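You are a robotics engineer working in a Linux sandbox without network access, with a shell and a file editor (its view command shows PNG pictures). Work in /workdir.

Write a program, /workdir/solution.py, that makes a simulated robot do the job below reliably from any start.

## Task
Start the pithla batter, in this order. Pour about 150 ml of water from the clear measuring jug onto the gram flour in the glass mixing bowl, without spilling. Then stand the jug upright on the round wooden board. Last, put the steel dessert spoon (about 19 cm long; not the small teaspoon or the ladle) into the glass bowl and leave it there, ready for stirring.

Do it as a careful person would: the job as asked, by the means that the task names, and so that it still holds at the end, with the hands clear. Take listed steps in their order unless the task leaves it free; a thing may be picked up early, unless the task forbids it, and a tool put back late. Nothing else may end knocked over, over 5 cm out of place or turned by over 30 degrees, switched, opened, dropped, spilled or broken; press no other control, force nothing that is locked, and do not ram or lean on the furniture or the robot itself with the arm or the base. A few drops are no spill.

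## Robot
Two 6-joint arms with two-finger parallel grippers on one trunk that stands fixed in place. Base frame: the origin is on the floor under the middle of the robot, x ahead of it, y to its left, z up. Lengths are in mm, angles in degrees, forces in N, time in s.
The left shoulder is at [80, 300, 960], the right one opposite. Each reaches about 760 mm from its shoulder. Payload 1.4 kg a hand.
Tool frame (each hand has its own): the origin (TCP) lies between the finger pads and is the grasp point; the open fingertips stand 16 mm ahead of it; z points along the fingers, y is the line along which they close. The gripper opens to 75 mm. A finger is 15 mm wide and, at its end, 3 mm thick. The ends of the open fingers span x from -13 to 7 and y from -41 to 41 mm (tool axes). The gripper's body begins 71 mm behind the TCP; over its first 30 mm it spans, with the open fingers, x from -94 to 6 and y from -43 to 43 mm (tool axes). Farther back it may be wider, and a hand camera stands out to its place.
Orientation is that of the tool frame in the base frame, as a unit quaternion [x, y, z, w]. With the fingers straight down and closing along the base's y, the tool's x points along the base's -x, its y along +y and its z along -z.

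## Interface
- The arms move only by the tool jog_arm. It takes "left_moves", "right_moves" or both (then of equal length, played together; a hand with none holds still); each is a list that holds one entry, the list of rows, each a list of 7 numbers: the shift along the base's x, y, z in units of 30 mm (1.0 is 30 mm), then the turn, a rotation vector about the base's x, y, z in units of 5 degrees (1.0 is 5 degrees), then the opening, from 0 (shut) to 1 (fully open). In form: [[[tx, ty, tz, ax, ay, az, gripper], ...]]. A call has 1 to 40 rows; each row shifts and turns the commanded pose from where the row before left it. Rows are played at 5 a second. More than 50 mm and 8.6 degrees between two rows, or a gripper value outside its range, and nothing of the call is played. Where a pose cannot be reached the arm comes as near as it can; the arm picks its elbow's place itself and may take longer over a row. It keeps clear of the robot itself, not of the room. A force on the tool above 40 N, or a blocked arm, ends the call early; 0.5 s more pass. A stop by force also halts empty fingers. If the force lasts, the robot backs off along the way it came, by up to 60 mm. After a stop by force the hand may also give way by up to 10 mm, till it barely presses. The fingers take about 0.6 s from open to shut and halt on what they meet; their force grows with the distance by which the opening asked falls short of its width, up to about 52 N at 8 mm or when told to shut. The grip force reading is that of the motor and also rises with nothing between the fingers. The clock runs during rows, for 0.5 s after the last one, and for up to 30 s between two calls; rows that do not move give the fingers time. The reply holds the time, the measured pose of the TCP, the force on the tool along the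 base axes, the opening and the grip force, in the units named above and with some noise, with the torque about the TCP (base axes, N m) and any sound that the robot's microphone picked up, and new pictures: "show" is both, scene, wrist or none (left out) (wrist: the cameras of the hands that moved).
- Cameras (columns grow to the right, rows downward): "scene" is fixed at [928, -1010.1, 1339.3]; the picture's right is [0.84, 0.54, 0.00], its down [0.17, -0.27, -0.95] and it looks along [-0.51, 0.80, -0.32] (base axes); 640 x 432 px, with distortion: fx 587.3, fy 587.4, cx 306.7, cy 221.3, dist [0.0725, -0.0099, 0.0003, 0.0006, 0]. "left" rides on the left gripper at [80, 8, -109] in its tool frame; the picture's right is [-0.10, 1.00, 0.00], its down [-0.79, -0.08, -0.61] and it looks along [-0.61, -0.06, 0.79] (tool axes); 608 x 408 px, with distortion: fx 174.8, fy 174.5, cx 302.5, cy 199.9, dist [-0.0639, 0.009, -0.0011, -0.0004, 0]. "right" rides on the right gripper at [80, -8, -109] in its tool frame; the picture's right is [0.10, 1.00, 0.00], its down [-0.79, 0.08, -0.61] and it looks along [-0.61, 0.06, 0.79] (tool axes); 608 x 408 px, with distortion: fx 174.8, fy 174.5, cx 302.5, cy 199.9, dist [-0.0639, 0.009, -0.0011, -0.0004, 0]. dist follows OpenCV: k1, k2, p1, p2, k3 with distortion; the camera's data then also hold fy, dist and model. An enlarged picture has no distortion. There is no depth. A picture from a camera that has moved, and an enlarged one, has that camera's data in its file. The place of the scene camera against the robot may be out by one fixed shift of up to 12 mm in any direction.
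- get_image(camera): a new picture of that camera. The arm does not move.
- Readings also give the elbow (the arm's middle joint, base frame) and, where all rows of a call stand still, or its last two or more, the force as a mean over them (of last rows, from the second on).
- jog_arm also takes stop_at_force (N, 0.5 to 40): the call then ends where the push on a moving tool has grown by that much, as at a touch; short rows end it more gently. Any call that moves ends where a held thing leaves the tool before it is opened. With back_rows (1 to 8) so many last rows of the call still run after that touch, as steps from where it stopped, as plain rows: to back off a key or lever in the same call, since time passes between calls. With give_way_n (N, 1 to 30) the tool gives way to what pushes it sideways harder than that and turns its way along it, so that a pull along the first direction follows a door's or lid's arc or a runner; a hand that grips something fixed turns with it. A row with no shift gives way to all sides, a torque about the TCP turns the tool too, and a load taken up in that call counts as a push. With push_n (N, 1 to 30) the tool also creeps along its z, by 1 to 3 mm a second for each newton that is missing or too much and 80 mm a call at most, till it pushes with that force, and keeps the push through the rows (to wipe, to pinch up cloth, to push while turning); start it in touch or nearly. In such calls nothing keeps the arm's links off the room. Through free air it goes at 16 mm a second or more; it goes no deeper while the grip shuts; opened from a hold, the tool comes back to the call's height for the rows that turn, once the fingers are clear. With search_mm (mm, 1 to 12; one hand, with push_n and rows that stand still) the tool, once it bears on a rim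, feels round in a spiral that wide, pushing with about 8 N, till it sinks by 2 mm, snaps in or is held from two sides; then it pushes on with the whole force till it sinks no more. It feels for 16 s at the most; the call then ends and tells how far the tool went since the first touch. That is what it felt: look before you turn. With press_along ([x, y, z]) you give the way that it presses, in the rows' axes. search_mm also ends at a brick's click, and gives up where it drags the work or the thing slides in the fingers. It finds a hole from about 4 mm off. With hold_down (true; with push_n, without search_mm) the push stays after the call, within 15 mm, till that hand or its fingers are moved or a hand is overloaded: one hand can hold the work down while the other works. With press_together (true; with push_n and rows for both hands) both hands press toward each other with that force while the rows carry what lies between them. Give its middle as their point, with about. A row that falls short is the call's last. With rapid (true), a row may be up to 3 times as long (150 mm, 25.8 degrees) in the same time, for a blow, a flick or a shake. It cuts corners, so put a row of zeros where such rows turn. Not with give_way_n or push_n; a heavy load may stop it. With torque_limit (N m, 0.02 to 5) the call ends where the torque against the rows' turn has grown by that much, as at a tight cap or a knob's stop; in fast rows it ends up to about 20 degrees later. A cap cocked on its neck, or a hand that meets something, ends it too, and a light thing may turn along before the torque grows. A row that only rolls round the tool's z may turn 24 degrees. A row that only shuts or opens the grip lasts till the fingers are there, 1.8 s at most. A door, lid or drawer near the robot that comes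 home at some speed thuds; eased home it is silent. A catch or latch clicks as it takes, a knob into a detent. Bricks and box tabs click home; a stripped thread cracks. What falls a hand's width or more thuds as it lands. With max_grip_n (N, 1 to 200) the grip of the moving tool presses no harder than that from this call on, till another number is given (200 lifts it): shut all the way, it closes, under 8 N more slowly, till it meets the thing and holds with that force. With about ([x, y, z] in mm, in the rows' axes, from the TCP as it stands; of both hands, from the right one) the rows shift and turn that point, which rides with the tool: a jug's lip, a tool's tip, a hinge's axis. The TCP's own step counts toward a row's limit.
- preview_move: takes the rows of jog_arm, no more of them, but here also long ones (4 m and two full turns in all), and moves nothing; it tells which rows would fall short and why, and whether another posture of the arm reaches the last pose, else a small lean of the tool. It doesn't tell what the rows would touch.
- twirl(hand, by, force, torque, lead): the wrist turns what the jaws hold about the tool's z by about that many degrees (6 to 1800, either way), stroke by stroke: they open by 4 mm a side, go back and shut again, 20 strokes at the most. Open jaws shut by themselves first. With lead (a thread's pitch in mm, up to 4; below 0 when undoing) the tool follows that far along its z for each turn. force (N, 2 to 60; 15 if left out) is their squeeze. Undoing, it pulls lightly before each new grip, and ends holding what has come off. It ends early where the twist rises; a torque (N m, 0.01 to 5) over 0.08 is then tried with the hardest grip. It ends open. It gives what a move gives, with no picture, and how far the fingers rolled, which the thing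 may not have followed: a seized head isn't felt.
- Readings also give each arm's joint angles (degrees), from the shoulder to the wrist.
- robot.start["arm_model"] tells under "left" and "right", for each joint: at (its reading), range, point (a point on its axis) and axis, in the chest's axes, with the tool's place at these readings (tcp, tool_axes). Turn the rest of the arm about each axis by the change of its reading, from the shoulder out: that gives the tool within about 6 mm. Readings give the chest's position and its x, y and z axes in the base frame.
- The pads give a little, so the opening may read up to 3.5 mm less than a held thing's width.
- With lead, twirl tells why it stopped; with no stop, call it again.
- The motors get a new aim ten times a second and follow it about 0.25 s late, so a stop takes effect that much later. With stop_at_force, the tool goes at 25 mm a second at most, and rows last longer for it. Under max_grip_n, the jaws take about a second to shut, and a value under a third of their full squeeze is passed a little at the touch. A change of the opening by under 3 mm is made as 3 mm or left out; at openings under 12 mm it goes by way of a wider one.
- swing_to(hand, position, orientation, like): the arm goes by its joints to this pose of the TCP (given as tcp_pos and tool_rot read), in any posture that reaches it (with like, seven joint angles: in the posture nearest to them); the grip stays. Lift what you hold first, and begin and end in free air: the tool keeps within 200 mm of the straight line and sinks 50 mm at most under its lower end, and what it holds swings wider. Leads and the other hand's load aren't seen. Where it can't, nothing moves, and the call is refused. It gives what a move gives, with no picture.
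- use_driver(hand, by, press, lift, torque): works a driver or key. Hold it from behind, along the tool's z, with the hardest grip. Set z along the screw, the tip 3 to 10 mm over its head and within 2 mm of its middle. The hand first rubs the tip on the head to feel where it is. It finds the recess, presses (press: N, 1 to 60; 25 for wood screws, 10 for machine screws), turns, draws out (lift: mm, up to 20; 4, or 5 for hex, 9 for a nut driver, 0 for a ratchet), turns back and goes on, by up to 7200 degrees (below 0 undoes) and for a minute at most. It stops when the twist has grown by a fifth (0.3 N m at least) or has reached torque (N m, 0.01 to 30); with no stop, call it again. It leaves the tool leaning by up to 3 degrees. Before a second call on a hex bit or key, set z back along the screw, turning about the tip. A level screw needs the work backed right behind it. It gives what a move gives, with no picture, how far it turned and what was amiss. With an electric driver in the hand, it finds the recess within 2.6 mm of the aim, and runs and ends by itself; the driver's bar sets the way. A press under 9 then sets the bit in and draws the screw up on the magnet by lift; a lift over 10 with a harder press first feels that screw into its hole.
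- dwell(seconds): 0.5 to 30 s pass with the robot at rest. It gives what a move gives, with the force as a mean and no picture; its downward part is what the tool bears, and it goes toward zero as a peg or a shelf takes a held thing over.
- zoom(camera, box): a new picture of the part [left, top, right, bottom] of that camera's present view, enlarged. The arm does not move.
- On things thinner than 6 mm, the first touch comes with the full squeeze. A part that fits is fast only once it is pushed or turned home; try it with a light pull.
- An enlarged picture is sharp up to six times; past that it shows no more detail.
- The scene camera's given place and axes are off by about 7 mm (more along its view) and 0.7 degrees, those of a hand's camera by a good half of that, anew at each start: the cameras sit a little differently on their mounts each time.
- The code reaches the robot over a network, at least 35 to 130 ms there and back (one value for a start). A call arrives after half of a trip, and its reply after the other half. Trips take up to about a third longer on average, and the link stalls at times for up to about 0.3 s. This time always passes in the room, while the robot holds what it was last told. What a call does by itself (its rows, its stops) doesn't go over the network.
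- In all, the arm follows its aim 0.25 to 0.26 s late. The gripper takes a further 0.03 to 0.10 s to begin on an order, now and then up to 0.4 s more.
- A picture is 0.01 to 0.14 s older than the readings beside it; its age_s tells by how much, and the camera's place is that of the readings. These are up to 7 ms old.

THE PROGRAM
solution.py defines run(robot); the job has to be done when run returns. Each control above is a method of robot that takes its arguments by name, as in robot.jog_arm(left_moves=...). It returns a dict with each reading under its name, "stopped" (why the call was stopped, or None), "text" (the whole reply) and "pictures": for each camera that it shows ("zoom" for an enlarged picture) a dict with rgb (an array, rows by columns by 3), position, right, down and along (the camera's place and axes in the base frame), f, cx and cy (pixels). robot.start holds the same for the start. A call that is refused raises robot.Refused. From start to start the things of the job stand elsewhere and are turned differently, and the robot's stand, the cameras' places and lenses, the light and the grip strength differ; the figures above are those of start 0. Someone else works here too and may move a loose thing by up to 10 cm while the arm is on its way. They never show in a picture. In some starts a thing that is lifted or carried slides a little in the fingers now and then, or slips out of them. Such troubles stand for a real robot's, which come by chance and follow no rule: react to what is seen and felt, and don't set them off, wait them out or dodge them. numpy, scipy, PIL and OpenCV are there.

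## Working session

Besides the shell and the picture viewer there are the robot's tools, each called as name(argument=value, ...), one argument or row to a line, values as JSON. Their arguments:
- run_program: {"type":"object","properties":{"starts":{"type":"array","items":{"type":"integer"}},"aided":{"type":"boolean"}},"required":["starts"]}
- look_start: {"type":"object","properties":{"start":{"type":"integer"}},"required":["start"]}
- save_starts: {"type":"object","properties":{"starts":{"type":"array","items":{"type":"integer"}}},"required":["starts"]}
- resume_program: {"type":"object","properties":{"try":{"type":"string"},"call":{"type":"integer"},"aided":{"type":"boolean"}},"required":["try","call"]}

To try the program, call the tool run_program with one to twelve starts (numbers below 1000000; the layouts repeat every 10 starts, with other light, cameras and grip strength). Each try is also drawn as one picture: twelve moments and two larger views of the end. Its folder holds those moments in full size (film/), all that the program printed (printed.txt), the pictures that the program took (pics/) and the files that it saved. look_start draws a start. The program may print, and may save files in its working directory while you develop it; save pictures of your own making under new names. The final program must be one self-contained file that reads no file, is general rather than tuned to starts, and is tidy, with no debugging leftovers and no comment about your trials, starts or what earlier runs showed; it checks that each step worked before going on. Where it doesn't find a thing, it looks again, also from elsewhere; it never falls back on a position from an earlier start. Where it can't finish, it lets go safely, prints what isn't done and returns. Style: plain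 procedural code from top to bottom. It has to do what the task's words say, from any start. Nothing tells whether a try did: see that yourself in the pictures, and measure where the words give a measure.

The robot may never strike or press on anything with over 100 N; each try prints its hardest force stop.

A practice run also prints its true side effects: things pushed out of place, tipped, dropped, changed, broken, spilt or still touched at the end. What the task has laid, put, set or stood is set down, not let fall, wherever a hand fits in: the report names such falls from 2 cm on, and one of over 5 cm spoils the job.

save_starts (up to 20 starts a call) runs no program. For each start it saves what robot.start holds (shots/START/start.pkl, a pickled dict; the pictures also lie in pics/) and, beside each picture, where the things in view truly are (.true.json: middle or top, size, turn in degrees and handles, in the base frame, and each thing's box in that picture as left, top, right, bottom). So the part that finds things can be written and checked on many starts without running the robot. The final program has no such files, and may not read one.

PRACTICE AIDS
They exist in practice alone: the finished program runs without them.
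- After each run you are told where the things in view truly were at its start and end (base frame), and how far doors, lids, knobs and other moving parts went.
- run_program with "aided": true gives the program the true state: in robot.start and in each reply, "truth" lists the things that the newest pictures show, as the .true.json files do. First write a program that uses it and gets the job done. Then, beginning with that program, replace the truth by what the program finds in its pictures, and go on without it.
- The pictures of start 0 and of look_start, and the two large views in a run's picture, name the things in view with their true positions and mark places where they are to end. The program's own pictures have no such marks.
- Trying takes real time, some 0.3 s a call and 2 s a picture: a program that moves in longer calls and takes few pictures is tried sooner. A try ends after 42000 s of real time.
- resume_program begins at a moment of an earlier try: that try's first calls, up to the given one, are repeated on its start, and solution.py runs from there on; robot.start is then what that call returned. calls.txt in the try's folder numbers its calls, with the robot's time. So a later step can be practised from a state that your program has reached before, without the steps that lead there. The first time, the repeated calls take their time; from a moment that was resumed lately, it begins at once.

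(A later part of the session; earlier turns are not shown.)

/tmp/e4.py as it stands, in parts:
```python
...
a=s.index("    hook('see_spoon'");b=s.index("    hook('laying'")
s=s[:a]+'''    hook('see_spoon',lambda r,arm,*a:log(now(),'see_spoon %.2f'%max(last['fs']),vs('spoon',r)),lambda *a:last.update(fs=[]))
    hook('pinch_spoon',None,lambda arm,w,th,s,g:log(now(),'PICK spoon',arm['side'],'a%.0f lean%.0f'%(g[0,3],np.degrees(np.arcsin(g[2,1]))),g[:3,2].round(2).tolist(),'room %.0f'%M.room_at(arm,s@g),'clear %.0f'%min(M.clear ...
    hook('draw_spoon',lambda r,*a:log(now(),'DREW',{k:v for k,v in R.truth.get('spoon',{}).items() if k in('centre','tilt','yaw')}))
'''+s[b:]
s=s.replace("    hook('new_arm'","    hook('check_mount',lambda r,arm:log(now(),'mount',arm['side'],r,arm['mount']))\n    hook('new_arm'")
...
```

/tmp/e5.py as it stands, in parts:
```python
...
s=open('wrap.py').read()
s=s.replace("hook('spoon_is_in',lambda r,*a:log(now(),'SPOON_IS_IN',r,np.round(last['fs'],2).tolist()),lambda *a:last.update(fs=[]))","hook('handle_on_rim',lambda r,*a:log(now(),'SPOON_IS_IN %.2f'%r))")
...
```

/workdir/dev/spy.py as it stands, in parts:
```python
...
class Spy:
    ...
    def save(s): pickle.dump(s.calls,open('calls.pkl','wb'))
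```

run_program(
  starts=[65,69,70,81,82,73,74,75,76,88,79,85],
)

```text
start 65: the program ran to its end; ended at 573 s after 482 calls; force stops 0; side effects: water jug tipped; spilled 275 ml or g; something was spilt; picture: runs/029_start65/film.png
truly, at the start (base frame, mm): measuring jug middle [485.0, 5.0, 922.0], turned -15.0 degrees; glass mixing bowl middle [453.0, 234.0, 890.0], turned 97.0 degrees; round rolling board middle [503.0, -381.0, 861.0], turned -49.0 degrees; spoon middle [479.0, 517.0, 859.0], turned 81.0 degrees; teaspoon middle [678.0, 353.0, 857.0], turned 88.0 degrees; big burner knob middle [606.0, -440.0, 906.0], turned to 0.0 degrees (shut 0.0, open 170.0); top brown cabinet drawer middle [621.0, 600.0, 728.0], slid to 0.0 (shut 0.0, open 575.0); spice box lid middle [695.0, 548.0, 857.0], turned -90.0 degrees; chopped onion bowl middle [750.0, 338.0, 868.0], turned -90.0 degrees; pot cupboard drawer middle [620.0, -140.0, 726.0], slid to 0.0 (shut 0.0, open 575.0); chopped green chilli bowl middle [745.0, 243.0, 868.0], turned -90.0 degrees; kitchen scale tare button middle [632.0, 739.0, 869.0], slid to -0.0 (shut 0.0, open 2.0); second brown cabinet drawer middle [621.0, 600.0, 584.0], slid to 0.0 (shut 0.0, open 575.0); ladle middle [650.0, 138.0, 894.0], turned -86.0 degrees
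truly, at the end (base frame, mm): glass mixing bowl middle [453.0, 234.0, 890.0], turned 97.0 degrees; round rolling board middle [503.0, -381.0, 861.0], turned -49.0 degrees; spoon middle [479.0, 517.0, 859.0], turned 81.0 degrees; big burner knob middle [606.0, -440.0, 906.0], turned to 0.0 degrees (shut 0.0, open 170.0)
truly, parts that move: big burner knob turns from 0 (shut) to 170 (open) degrees: 0 at the start, 0 to 0 on the way, 0 at the end; top brown cabinet drawer slides from 0 (shut) to 575 (open) mm: 0 at the start, 0 to 0 on the way, 0 at the end; pot cupboard drawer slides from 0 (shut) to 575 (open) mm: 0 at the start, 0 to 0 on the way, -0 at the end; kitchen scale tare button slides from 0 (shut) to 2 (open) mm: -0 at the start, -0 to -0 on the way, -0 at the end; second brown cabinet drawer slides from 0 (shut) to 575 (open) mm: 0 at the start, 0 to 0 on the way, 0 at the end; small burner knob turns from 0 (shut) to 170 (open) degrees: 0 at the start, 0 to 0 on the way, 0 at the end
Mishap: the jug slipped out of the fingers.
Mishap: the jug slipped out of the fingers.
Mishap: the jug was not found.
Mishap: the jug was not found.
Mishap: the jug was not found.
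Mishap: the jug was not found.
Not done: 146 ml are poured; the jug was not seen on the board, and the spoon is not in the bowl.

start 69: the program ran to its end; ended at 281 s after 249 calls; force stops 0; side effects: none; picture: runs/029_start69/film.png
truly, at the start (base frame, mm): measuring jug middle [444.0, -58.0, 922.0], turned 87.0 degrees; glass mixing bowl middle [456.0, 169.0, 890.0], turned -6.0 degrees; round rolling board middle [518.0, -317.0, 861.0], turned 119.0 degrees; spoon middle [447.0, 447.0, 859.0], turned -60.0 degrees; teaspoon middle [663.0, 315.0, 857.0], turned 88.0 degrees; big burner knob middle [656.0, -440.0, 906.0], turned to 0.0 degrees (shut 0.0, open 170.0); pot cupboard drawer middle [670.0, -140.0, 726.0], slid to 0.0 (shut 0.0, open 575.0); chopped onion bowl middle [735.0, 300.0, 868.0], turned -90.0 degrees; spice box lid middle [680.0, 510.0, 857.0], turned -90.0 degrees; ladle middle [635.0, 100.0, 894.0], turned -86.0 degrees; chopped green chilli bowl middle [730.0, 205.0, 868.0], turned -90.0 degrees
truly, at the end (base frame, mm): measuring jug middle [523.0, -331.0, 944.0], turned -108.0 degrees; glass mixing bowl middle [456.0, 169.0, 890.0], turned -6.0 degrees; round rolling board middle [518.0, -317.0, 861.0], turned 119.0 degrees; spoon middle [447.0, 205.0, 908.0], turned -77.0 degrees
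truly, parts that move: big burner knob turns from 0 (shut) to 170 (open) degrees: 0 at the start, 0 to 0 on the way, 0 at the end; pot cupboard drawer slides from 0 (shut) to 575 (open) mm: 0 at the start, 0 to 0 on the way, 0 at the end; kitchen scale tare button slides from 0 (shut) to 2 (open) mm: -0 at the start, -0 to -0 on the way, -0 at the end; top brown cabinet drawer slides from 0 (shut) to 575 (open) mm: 0 at the start, 0 to 0 on the way, 0 at the end; second brown cabinet drawer slides from 0 (shut) to 575 (open) mm: 0 at the start, 0 to 0 on the way, 0 at the end
Done: 153 ml are poured, the jug stands on the board and the spoon is in the bowl.

start 70: the program ran to its end; ended at 288 s after 261 calls; force stops 0; side effects: spilled 6 ml or g; dessert spoon was dropped, not set down; something was spilt; spoon was let fall 18 cm into its place; picture: runs/029_start70/film.png
truly, at the start (base frame, mm): measuring jug middle [533.0, -189.0, 922.0], turned 88.0 degrees; glass mixing bowl middle [466.0, 46.0, 890.0], turned 10.0 degrees; round rolling board middle [512.0, -496.0, 861.0], turned 132.0 degrees; spoon middle [522.0, 350.0, 859.0], turned 158.0 degrees; teaspoon middle [728.0, 208.0, 857.0], turned 88.0 degrees; spice box lid middle [745.0, 403.0, 857.0], turned -90.0 degrees; big burner knob middle [656.0, -440.0, 906.0], turned to 0.0 degrees (shut 0.0, open 170.0); kitchen scale tare button middle [682.0, 594.0, 869.0], slid to -0.0 (shut 0.0, open 2.0); chopped onion bowl middle [800.0, 193.0, 868.0], turned -90.0 degrees; pot cupboard drawer middle [670.0, -140.0, 726.0], slid to 0.0 (shut 0.0, open 575.0); top brown cabinet drawer middle [671.0, 600.0, 728.0], slid to 0.0 (shut 0.0, open 575.0); chopped green chilli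 bowl middle [795.0, 98.0, 868.0], turned -90.0 degrees
truly, at the end (base frame, mm): measuring jug middle [493.0, -496.0, 944.0], turned -132.0 degrees; glass mixing bowl middle [466.0, 53.0, 890.0], turned 12.0 degrees; round rolling board middle [512.0, -496.0, 861.0], turned 132.0 degrees; spoon middle [476.0, 15.0, 908.0], turned 102.0 degrees
truly, parts that move: big burner knob turns from 0 (shut) to 170 (open) degrees: 0 at the start, 0 to 0 on the way, 0 at the end; kitchen scale tare button slides from 0 (shut) to 2 (open) mm: -0 at the start, -0 to -0 on the way, -0 at the end; pot cupboard drawer slides from 0 (shut) to 575 (open) mm: 0 at the start, 0 to 0 on the way, 0 at the end; top brown cabinet drawer slides from 0 (shut) to 575 (open) mm: 0 at the start, 0 to 0 on the way, 0 at the end; second brown cabinet drawer slides from 0 (shut) to 575 (open) mm: 0 at the start, 0 to 0 on the way, 0 at the end
Mishap: the right hand was held back.
Mishap: the spoon was not where it was expected.
Done: 146 ml are poured, the jug stands on the board and the spoon is in the bowl.

start 81: the program ran to its end; ended at 284 s after 266 calls; force stops 0; side effects: none; picture: runs/029_start81/film.png
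truly, at the start (base frame, mm): measuring jug middle [582.0, -15.0, 922.0], turned -77.0 degrees; glass mixing bowl middle [570.0, 201.0, 890.0], turned -8.0 degrees; round rolling board middle [602.0, -325.0, 861.0], turned -130.0 degrees; spoon middle [586.0, 401.0, 859.0], turned -46.0 degrees; teaspoon middle [775.0, 315.0, 857.0], turned 88.0 degrees; big burner knob middle [756.0, -440.0, 906.0], turned to 0.0 degrees (shut 0.0, open 170.0); pot cupboard drawer middle [770.0, -140.0, 726.0], slid to 0.0 (shut 0.0, open 575.0); ladle middle [747.0, 100.0, 894.0], turned -86.0 degrees; spice box lid middle [792.0, 510.0, 857.0], turned -90.0 degrees
truly, at the end (base frame, mm): measuring jug middle [590.0, -321.0, 944.0], turned 160.0 degrees; glass mixing bowl middle [570.0, 201.0, 890.0], turned -8.0 degrees; round rolling board middle [602.0, -325.0, 861.0], turned -130.0 degrees; spoon middle [570.0, 235.0, 907.0], turned -92.0 degrees
truly, parts that move: big burner knob turns from 0 (shut) to 170 (open) degrees: 0 at the start, 0 to 0 on the way, 0 at the end; pot cupboard drawer slides from 0 (shut) to 575 (open) mm: 0 at the start, 0 to 0 on the way, 0 at the end; kitchen scale tare button slides from 0 (shut) to 2 (open) mm: -0 at the start, -0 to -0 on the way, -0 at the end; top brown cabinet drawer slides from 0 (shut) to 575 (open) mm: 0 at the start, 0 to 0 on the way, 0 at the end; second brown cabinet drawer slides from 0 (shut) to 575 (open) mm: 0 at the start, 0 to 0 on the way, 0 at the end
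Mishap: the jug slipped out of the fingers.
Done: 158 ml are poured, the jug stands on the board and the spoon is in the bowl.

start 82: the program ran to its end; ended at 258 s after 243 calls; force stops 0; side effects: none; picture: runs/029_start82/film.png
truly, at the start (base frame, mm): measuring jug middle [488.0, -65.0, 922.0], turned 32.0 degrees; glass mixing bowl middle [494.0, 151.0, 890.0], turned 94.0 degrees; round rolling board middle [522.0, -372.0, 861.0], turned 122.0 degrees; spoon middle [494.0, 457.0, 859.0], turned -129.0 degrees; big burner knob middle [656.0, -440.0, 906.0], turned to 0.0 degrees (shut 0.0, open 170.0); pot cupboard drawer middle [670.0, -140.0, 726.0], slid to 0.0 (shut 0.0, open 575.0); teaspoon middle [685.0, 315.0, 857.0], turned 88.0 degrees; ladle middle [657.0, 100.0, 894.0], turned -86.0 degrees; spice box lid middle [702.0, 510.0, 857.0], turned -90.0 degrees
truly, at the end (base frame, mm): measuring jug middle [514.0, -386.0, 944.0], turned -108.0 degrees; glass mixing bowl middle [493.0, 152.0, 890.0], turned 94.0 degrees; round rolling board middle [522.0, -372.0, 861.0], turned 122.0 degrees; spoon middle [493.0, 118.0, 907.0], turned 100.0 degrees
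truly, parts that move: big burner knob turns from 0 (shut) to 170 (open) degrees: 0 at the start, 0 to 0 on the way, 0 at the end; pot cupboard drawer slides from 0 (shut) to 575 (open) mm: 0 at the start, 0 to 0 on the way, 0 at the end; small burner knob turns from 0 (shut) to 170 (open) degrees: 0 at the start, 0 to 0 on the way, 0 at the end; kitchen scale tare button slides from 0 (shut) to 2 (open) mm: -0 at the start, -0 to -0 on the way, -0 at the end; top brown cabinet drawer slides from 0 (shut) to 575 (open) mm: 0 at the start, 0 to 0 on the way, 0 at the end; second brown cabinet drawer slides from 0 (shut) to 575 (open) mm: 0 at the start, 0 to 0 on the way, 0 at the end
Done: 145 ml are poured, the jug stands on the board and the spoon is in the bowl.

start 73: the program ran to its end; ended at 298 s after 287 calls; force stops 0; side effects: none; picture: runs/029_start73/film.png
truly, at the start (base frame, mm): measuring jug middle [458.0, 25.0, 922.0], turned 14.0 degrees; glass mixing bowl middle [481.0, 271.0, 890.0], turned 1.0 degrees; round rolling board middle [484.0, -246.0, 861.0], turned 82.0 degrees; spoon middle [476.0, 510.0, 859.0], turned 130.0 degrees; big burner knob middle [656.0, -390.0, 906.0], turned to 0.0 degrees (shut 0.0, open 170.0); teaspoon middle [677.0, 365.0, 857.0], turned 88.0 degrees; ladle middle [649.0, 150.0, 894.0], turned -86.0 degrees; chopped green chilli bowl middle [744.0, 255.0, 868.0], turned -90.0 degrees; chopped onion bowl middle [749.0, 350.0, 868.0], turned -90.0 degrees; pot cupboard drawer middle [670.0, -90.0, 726.0], slid to 0.0 (shut 0.0, open 575.0)
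truly, at the end (base frame, mm): measuring jug middle [477.0, -234.0, 944.0], turned 143.0 degrees; glass mixing bowl middle [481.0, 271.0, 890.0], turned 1.0 degrees; round rolling board middle [484.0, -246.0, 861.0], turned 82.0 degrees; spoon middle [493.0, 240.0, 907.0], turned 108.0 degrees; big burner knob middle [656.0, -390.0, 906.0], turned to 0.0 degrees (shut 0.0, open 170.0)
truly, parts that move: big burner knob turns from 0 (shut) to 170 (open) degrees: 0 at the start, 0 to 0 on the way, 0 at the end; pot cupboard drawer slides from 0 (shut) to 575 (open) mm: 0 at the start, 0 to 0 on the way, 0 at the end; kitchen scale tare button slides from 0 (shut) to 2 (open) mm: -0 at the start, -0 to -0 on the way, -0 at the end; top brown cabinet drawer slides from 0 (shut) to 575 (open) mm: 0 at the start, 0 to 0 on the way, 0 at the end; second brown cabinet drawer slides from 0 (shut) to 575 (open) mm: 0 at the start, 0 to 0 on the way, 0 at the end
Done: 149 ml are poured, the jug stands on the board and the spoon is in the bowl.

start 74: the program ran to its end; ended at 275 s after 264 calls; force stops 0; side effects: none; picture: runs/029_start74/film.png
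truly, at the start (base frame, mm): measuring jug middle [436.0, -158.0, 922.0], turned -175.0 degrees; glass mixing bowl middle [455.0, 92.0, 890.0], turned 152.0 degrees; round rolling board middle [461.0, -502.0, 861.0], turned -175.0 degrees; spoon middle [407.0, 274.0, 859.0], turned -1.0 degrees; big burner knob middle [606.0, -440.0, 906.0], turned to 0.0 degrees (shut 0.0, open 170.0); teaspoon middle [678.0, 185.0, 857.0], turned 88.0 degrees; spice box lid middle [695.0, 380.0, 857.0], turned -90.0 degrees; pot cupboard drawer middle [620.0, -140.0, 726.0], slid to 0.0 (shut 0.0, open 575.0); ladle middle [650.0, -30.0, 894.0], turned -86.0 degrees; kitchen scale tare button middle [632.0, 571.0, 869.0], slid to -0.0 (shut 0.0, open 2.0); chopped onion bowl middle [750.0, 170.0, 868.0], turned -90.0 degrees; top brown cabinet drawer middle [621.0, 600.0, 728.0], slid to 0.0 (shut 0.0, open 575.0); chopped green chilli bowl middle [745.0, 75.0, 868.0], turned -90.0 degrees; big burner pan support middle [795.0, -440.0, 964.0], turned -90.0 degrees; steel kadai pan middle [795.0, -440.0, 1036.0], turned -65.0 degrees
truly, at the end (base frame, mm): measuring jug middle [445.0, -505.0, 944.0], turned -131.0 degrees; glass mixing bowl middle [455.0, 92.0, 890.0], turned 152.0 degrees; round rolling board middle [461.0, -502.0, 861.0], turned -175.0 degrees; spoon middle [424.0, 78.0, 907.0], turned 31.0 degrees; big burner knob middle [606.0, -440.0, 906.0], turned to 0.0 degrees (shut 0.0, open 170.0)
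truly, parts that move: big burner knob turns from 0 (shut) to 170 (open) degrees: 0 at the start, 0 to 0 on the way, 0 at the end; pot cupboard drawer slides from 0 (shut) to 575 (open) mm: 0 at the start, 0 to 0 on the way, 0 at the end; kitchen scale tare button slides from 0 (shut) to 2 (open) mm: -0 at the start, -0 to -0 on the way, -0 at the end; top brown cabinet drawer slides from 0 (shut) to 575 (open) mm: 0 at the start, 0 to 0 on the way, 0 at the end; small burner knob turns from 0 (shut) to 170 (open) degrees: 0 at the start, 0 to 0 on the way, 0 at the end
Mishap: the jug slipped out of the fingers.
Done: 153 ml are poured, the jug stands on the board and the spoon is in the bowl.

start 75: the program ran to its end; ended at 320 s after 293 calls; force stops 0; side effects: none; picture: runs/029_start75/film.png
truly, at the start (base frame, mm): measuring jug middle [485.0, 5.0, 922.0], turned -15.0 degrees; glass mixing bowl middle [453.0, 234.0, 890.0], turned 97.0 degrees; round rolling board middle [503.0, -381.0, 861.0], turned -49.0 degrees; spoon middle [479.0, 517.0, 859.0], turned 81.0 degrees; big burner knob middle [606.0, -440.0, 906.0], turned to 0.0 degrees (shut 0.0, open 170.0); pot cupboard drawer middle [620.0, -140.0, 726.0], slid to 0.0 (shut 0.0, open 575.0); ladle middle [650.0, 138.0, 894.0], turned -86.0 degrees; teaspoon middle [678.0, 353.0, 857.0], turned 88.0 degrees
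truly, at the end (base frame, mm): measuring jug middle [504.0, -375.0, 944.0], turned 131.0 degrees; glass mixing bowl middle [453.0, 234.0, 890.0], turned 97.0 degrees; round rolling board middle [503.0, -381.0, 861.0], turned -49.0 degrees; spoon middle [419.0, 224.0, 907.0], turned 19.0 degrees; big burner knob middle [606.0, -440.0, 906.0], turned to 0.0 degrees (shut 0.0, open 170.0)
truly, parts that move: big burner knob turns from 0 (shut) to 170 (open) degrees: 0 at the start, 0 to 0 on the way, 0 at the end; pot cupboard drawer slides from 0 (shut) to 575 (open) mm: 0 at the start, 0 to 0 on the way, 0 at the end; small burner knob turns from 0 (shut) to 170 (open) degrees: 0 at the start, 0 to 0 on the way, 0 at the end; kitchen scale tare button slides from 0 (shut) to 2 (open) mm: -0 at the start, -0 to -0 on the way, -0 at the end; top brown cabinet drawer slides from 0 (shut) to 575 (open) mm: 0 at the start, 0 to 0 on the way, 0 at the end; second brown cabinet drawer slides from 0 (shut) to 575 (open) mm: 0 at the start, 0 to 0 on the way, 0 at the end
Done: 147 ml are poured, the jug stands on the board and the spoon is in the bowl.

start 76: the program ran to its end; ended at 299 s after 293 calls; force stops 0; side effects: none; picture: runs/029_start76/film.png
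truly, at the start (base frame, mm): measuring jug middle [601.0, -129.0, 922.0], turned -158.0 degrees; glass mixing bowl middle [570.0, 99.0, 890.0], turned -21.0 degrees; round rolling board middle [599.0, -405.0, 861.0], turned 146.0 degrees; spoon middle [606.0, 358.0, 859.0], turned -26.0 degrees; big burner knob middle [756.0, -340.0, 906.0], turned to 0.0 degrees (shut 0.0, open 170.0); teaspoon middle [828.0, 234.0, 857.0], turned 88.0 degrees
truly, at the end (base frame, mm): measuring jug middle [598.0, -418.0, 944.0], turned -108.0 degrees; glass mixing bowl middle [570.0, 99.0, 890.0], turned -21.0 degrees; round rolling board middle [599.0, -405.0, 861.0], turned 146.0 degrees; spoon middle [542.0, 80.0, 907.0], turned 42.0 degrees
truly, parts that move: big burner knob turns from 0 (shut) to 170 (open) degrees: 0 at the start, 0 to 0 on the way, 0 at the end; pot cupboard drawer slides from 0 (shut) to 575 (open) mm: 0 at the start, 0 to 0 on the way, 0 at the end; small burner knob turns from 0 (shut) to 170 (open) degrees: 0 at the start, 0 to 0 on the way, 0 at the end; kitchen scale tare button slides from 0 (shut) to 2 (open) mm: -0 at the start, -0 to -0 on the way, -0 at the end; top brown cabinet drawer slides from 0 (shut) to 575 (open) mm: 0 at the start, 0 to 0 on the way, 0 at the end
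Done: 144 ml are poured, the jug stands on the board and the spoon is in the bowl.

start 88: the program ran to its end; ended at 280 s after 261 calls; force stops 0; side effects: none; picture: runs/029_start88/film.png
truly, at the start (base frame, mm): measuring jug middle [524.0, -254.0, 922.0], turned -8.0 degrees; glass mixing bowl middle [493.0, -66.0, 890.0], turned 4.0 degrees; round rolling board middle [550.0, -539.0, 861.0], turned -22.0 degrees; spoon middle [490.0, 102.0, 859.0], turned 24.0 degrees; kitchen scale tare button middle [682.0, 477.0, 869.0], slid to -0.0 (shut 0.0, open 2.0); spice box lid middle [745.0, 286.0, 857.0], turned -90.0 degrees; teaspoon middle [728.0, 91.0, 857.0], turned 88.0 degrees; big burner knob middle [656.0, -490.0, 906.0], turned to 0.0 degrees (shut 0.0, open 170.0); top brown cabinet drawer middle [671.0, 550.0, 728.0], slid to 0.0 (shut 0.0, open 575.0); pot cupboard drawer middle [670.0, -190.0, 726.0], slid to 0.0 (shut 0.0, open 575.0); ladle middle [700.0, -124.0, 894.0], turned -86.0 degrees; kitchen scale middle [765.0, 536.0, 859.0], turned -87.0 degrees
truly, at the end (base frame, mm): measuring jug middle [555.0, -554.0, 944.0], turned -119.0 degrees; glass mixing bowl middle [493.0, -66.0, 890.0], turned 4.0 degrees; round rolling board middle [550.0, -539.0, 861.0], turned -22.0 degrees; spoon middle [460.0, -77.0, 907.0], turned 32.0 degrees
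truly, parts that move: kitchen scale tare button slides from 0 (shut) to 2 (open) mm: -0 at the start, -0 to -0 on the way, -0 at the end; big burner knob turns from 0 (shut) to 170 (open) degrees: 0 at the start, 0 to 0 on the way, 0 at the end; top brown cabinet drawer slides from 0 (shut) to 575 (open) mm: 0 at the start, 0 to 0 on the way, 0 at the end; pot cupboard drawer slides from 0 (shut) to 575 (open) mm: 0 at the start, 0 to 0 on the way, 0 at the end; small burner knob turns from 0 (shut) to 170 (open) degrees: 0 at the start, 0 to 0 on the way, 0 at the end
Mishap: the jug slid down in the fingers.
Mishap: the spoon slipped out of the fingers.
Done: 154 ml are poured, the jug stands on the board and the spoon is in the bowl.

start 79: the program ran to its end; ended at 363 s after 342 calls; force stops 0; side effects: none; picture: runs/029_start79/film.png
truly, at the start (base frame, mm): measuring jug middle [444.0, -58.0, 922.0], turned 87.0 degrees; glass mixing bowl middle [456.0, 169.0, 890.0], turned -6.0 degrees; round rolling board middle [518.0, -317.0, 861.0], turned 119.0 degrees; spoon middle [447.0, 447.0, 859.0], turned -60.0 degrees; teaspoon middle [663.0, 315.0, 857.0], turned 88.0 degrees; big burner knob middle [656.0, -440.0, 906.0], turned to 0.0 degrees (shut 0.0, open 170.0); pot cupboard drawer middle [670.0, -140.0, 726.0], slid to 0.0 (shut 0.0, open 575.0); chopped onion bowl middle [735.0, 300.0, 868.0], turned -90.0 degrees; spice box lid middle [680.0, 510.0, 857.0], turned -90.0 degrees; ladle middle [635.0, 100.0, 894.0], turned -86.0 degrees; chopped green chilli bowl middle [730.0, 205.0, 868.0], turned -90.0 degrees
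truly, at the end (base frame, mm): measuring jug middle [531.0, -330.0, 944.0], turned -97.0 degrees; glass mixing bowl middle [456.0, 169.0, 890.0], turned -6.0 degrees; round rolling board middle [518.0, -317.0, 861.0], turned 119.0 degrees; spoon middle [446.0, 205.0, 908.0], turned -75.0 degrees
truly, parts that move: big burner knob turns from 0 (shut) to 170 (open) degrees: 0 at the start, 0 to 0 on the way, 0 at the end; pot cupboard drawer slides from 0 (shut) to 575 (open) mm: 0 at the start, 0 to 0 on the way, 0 at the end; kitchen scale tare button slides from 0 (shut) to 2 (open) mm: -0 at the start, -0 to -0 on the way, -0 at the end; top brown cabinet drawer slides from 0 (shut) to 575 (open) mm: 0 at the start, 0 to 0 on the way, 0 at the end; second brown cabinet drawer slides from 0 (shut) to 575 (open) mm: 0 at the start, 0 to 0 on the way, 0 at the end
Mishap: the jug slipped out of the fingers.
Mishap: the spoon was not where it was expected.
Done: 164 ml are poured, the jug stands on the board and the spoon is in the bowl.

start 85: the program ran to its end; ended at 369 s after 348 calls; force stops 0; side effects: ladle was pushed out of place; picture: runs/029_start85/film.png
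truly, at the start (base frame, mm): measuring jug middle [485.0, 5.0, 922.0], turned -15.0 degrees; glass mixing bowl middle [453.0, 234.0, 890.0], turned 97.0 degrees; round rolling board middle [503.0, -381.0, 861.0], turned -49.0 degrees; spoon middle [479.0, 517.0, 859.0], turned 81.0 degrees; teaspoon middle [678.0, 353.0, 857.0], turned 88.0 degrees; big burner knob middle [606.0, -440.0, 906.0], turned to 0.0 degrees (shut 0.0, open 170.0); top brown cabinet drawer middle [621.0, 600.0, 728.0], slid to 0.0 (shut 0.0, open 575.0); spice box lid middle [695.0, 548.0, 857.0], turned -90.0 degrees; chopped onion bowl middle [750.0, 338.0, 868.0], turned -90.0 degrees; pot cupboard drawer middle [620.0, -140.0, 726.0], slid to 0.0 (shut 0.0, open 575.0); chopped green chilli bowl middle [745.0, 243.0, 868.0], turned -90.0 degrees; kitchen scale tare button middle [632.0, 739.0, 869.0], slid to -0.0 (shut 0.0, open 2.0); second brown cabinet drawer middle [621.0, 600.0, 584.0], slid to 0.0 (shut 0.0, open 575.0); ladle middle [650.0, 138.0, 894.0], turned -86.0 degrees
truly, at the end (base frame, mm): measuring jug middle [498.0, -371.0, 944.0], turned 129.0 degrees; glass mixing bowl middle [453.0, 234.0, 890.0], turned 97.0 degrees; round rolling board middle [503.0, -381.0, 861.0], turned -49.0 degrees; spoon middle [416.0, 226.0, 908.0], turned 15.0 degrees; big burner knob middle [606.0, -440.0, 906.0], turned to 0.0 degrees (shut 0.0, open 170.0)
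truly, parts that move: big burner knob turns from 0 (shut) to 170 (open) degrees: 0 at the start, 0 to 0 on the way, 0 at the end; top brown cabinet drawer slides from 0 (shut) to 575 (open) mm: 0 at the start, 0 to 0 on the way, 0 at the end; pot cupboard drawer slides from 0 (shut) to 575 (open) mm: 0 at the start, 0 to 0 on the way, 0 at the end; kitchen scale tare button slides from 0 (shut) to 2 (open) mm: -0 at the start, -0 to -0 on the way, -0 at the end; second brown cabinet drawer slides from 0 (shut) to 575 (open) mm: 0 at the start, 0 to 0 on the way, 0 at the end; small burner knob turns from 0 (shut) to 170 (open) degrees: 0 at the start, 0 to 0 on the way, 0 at the end
Mishap: the jug slipped out of the fingers.
Mishap: the jug slipped out of the fingers.
Done: 143 ml are poured, the jug stands on the board and the spoon is in the bowl.
```

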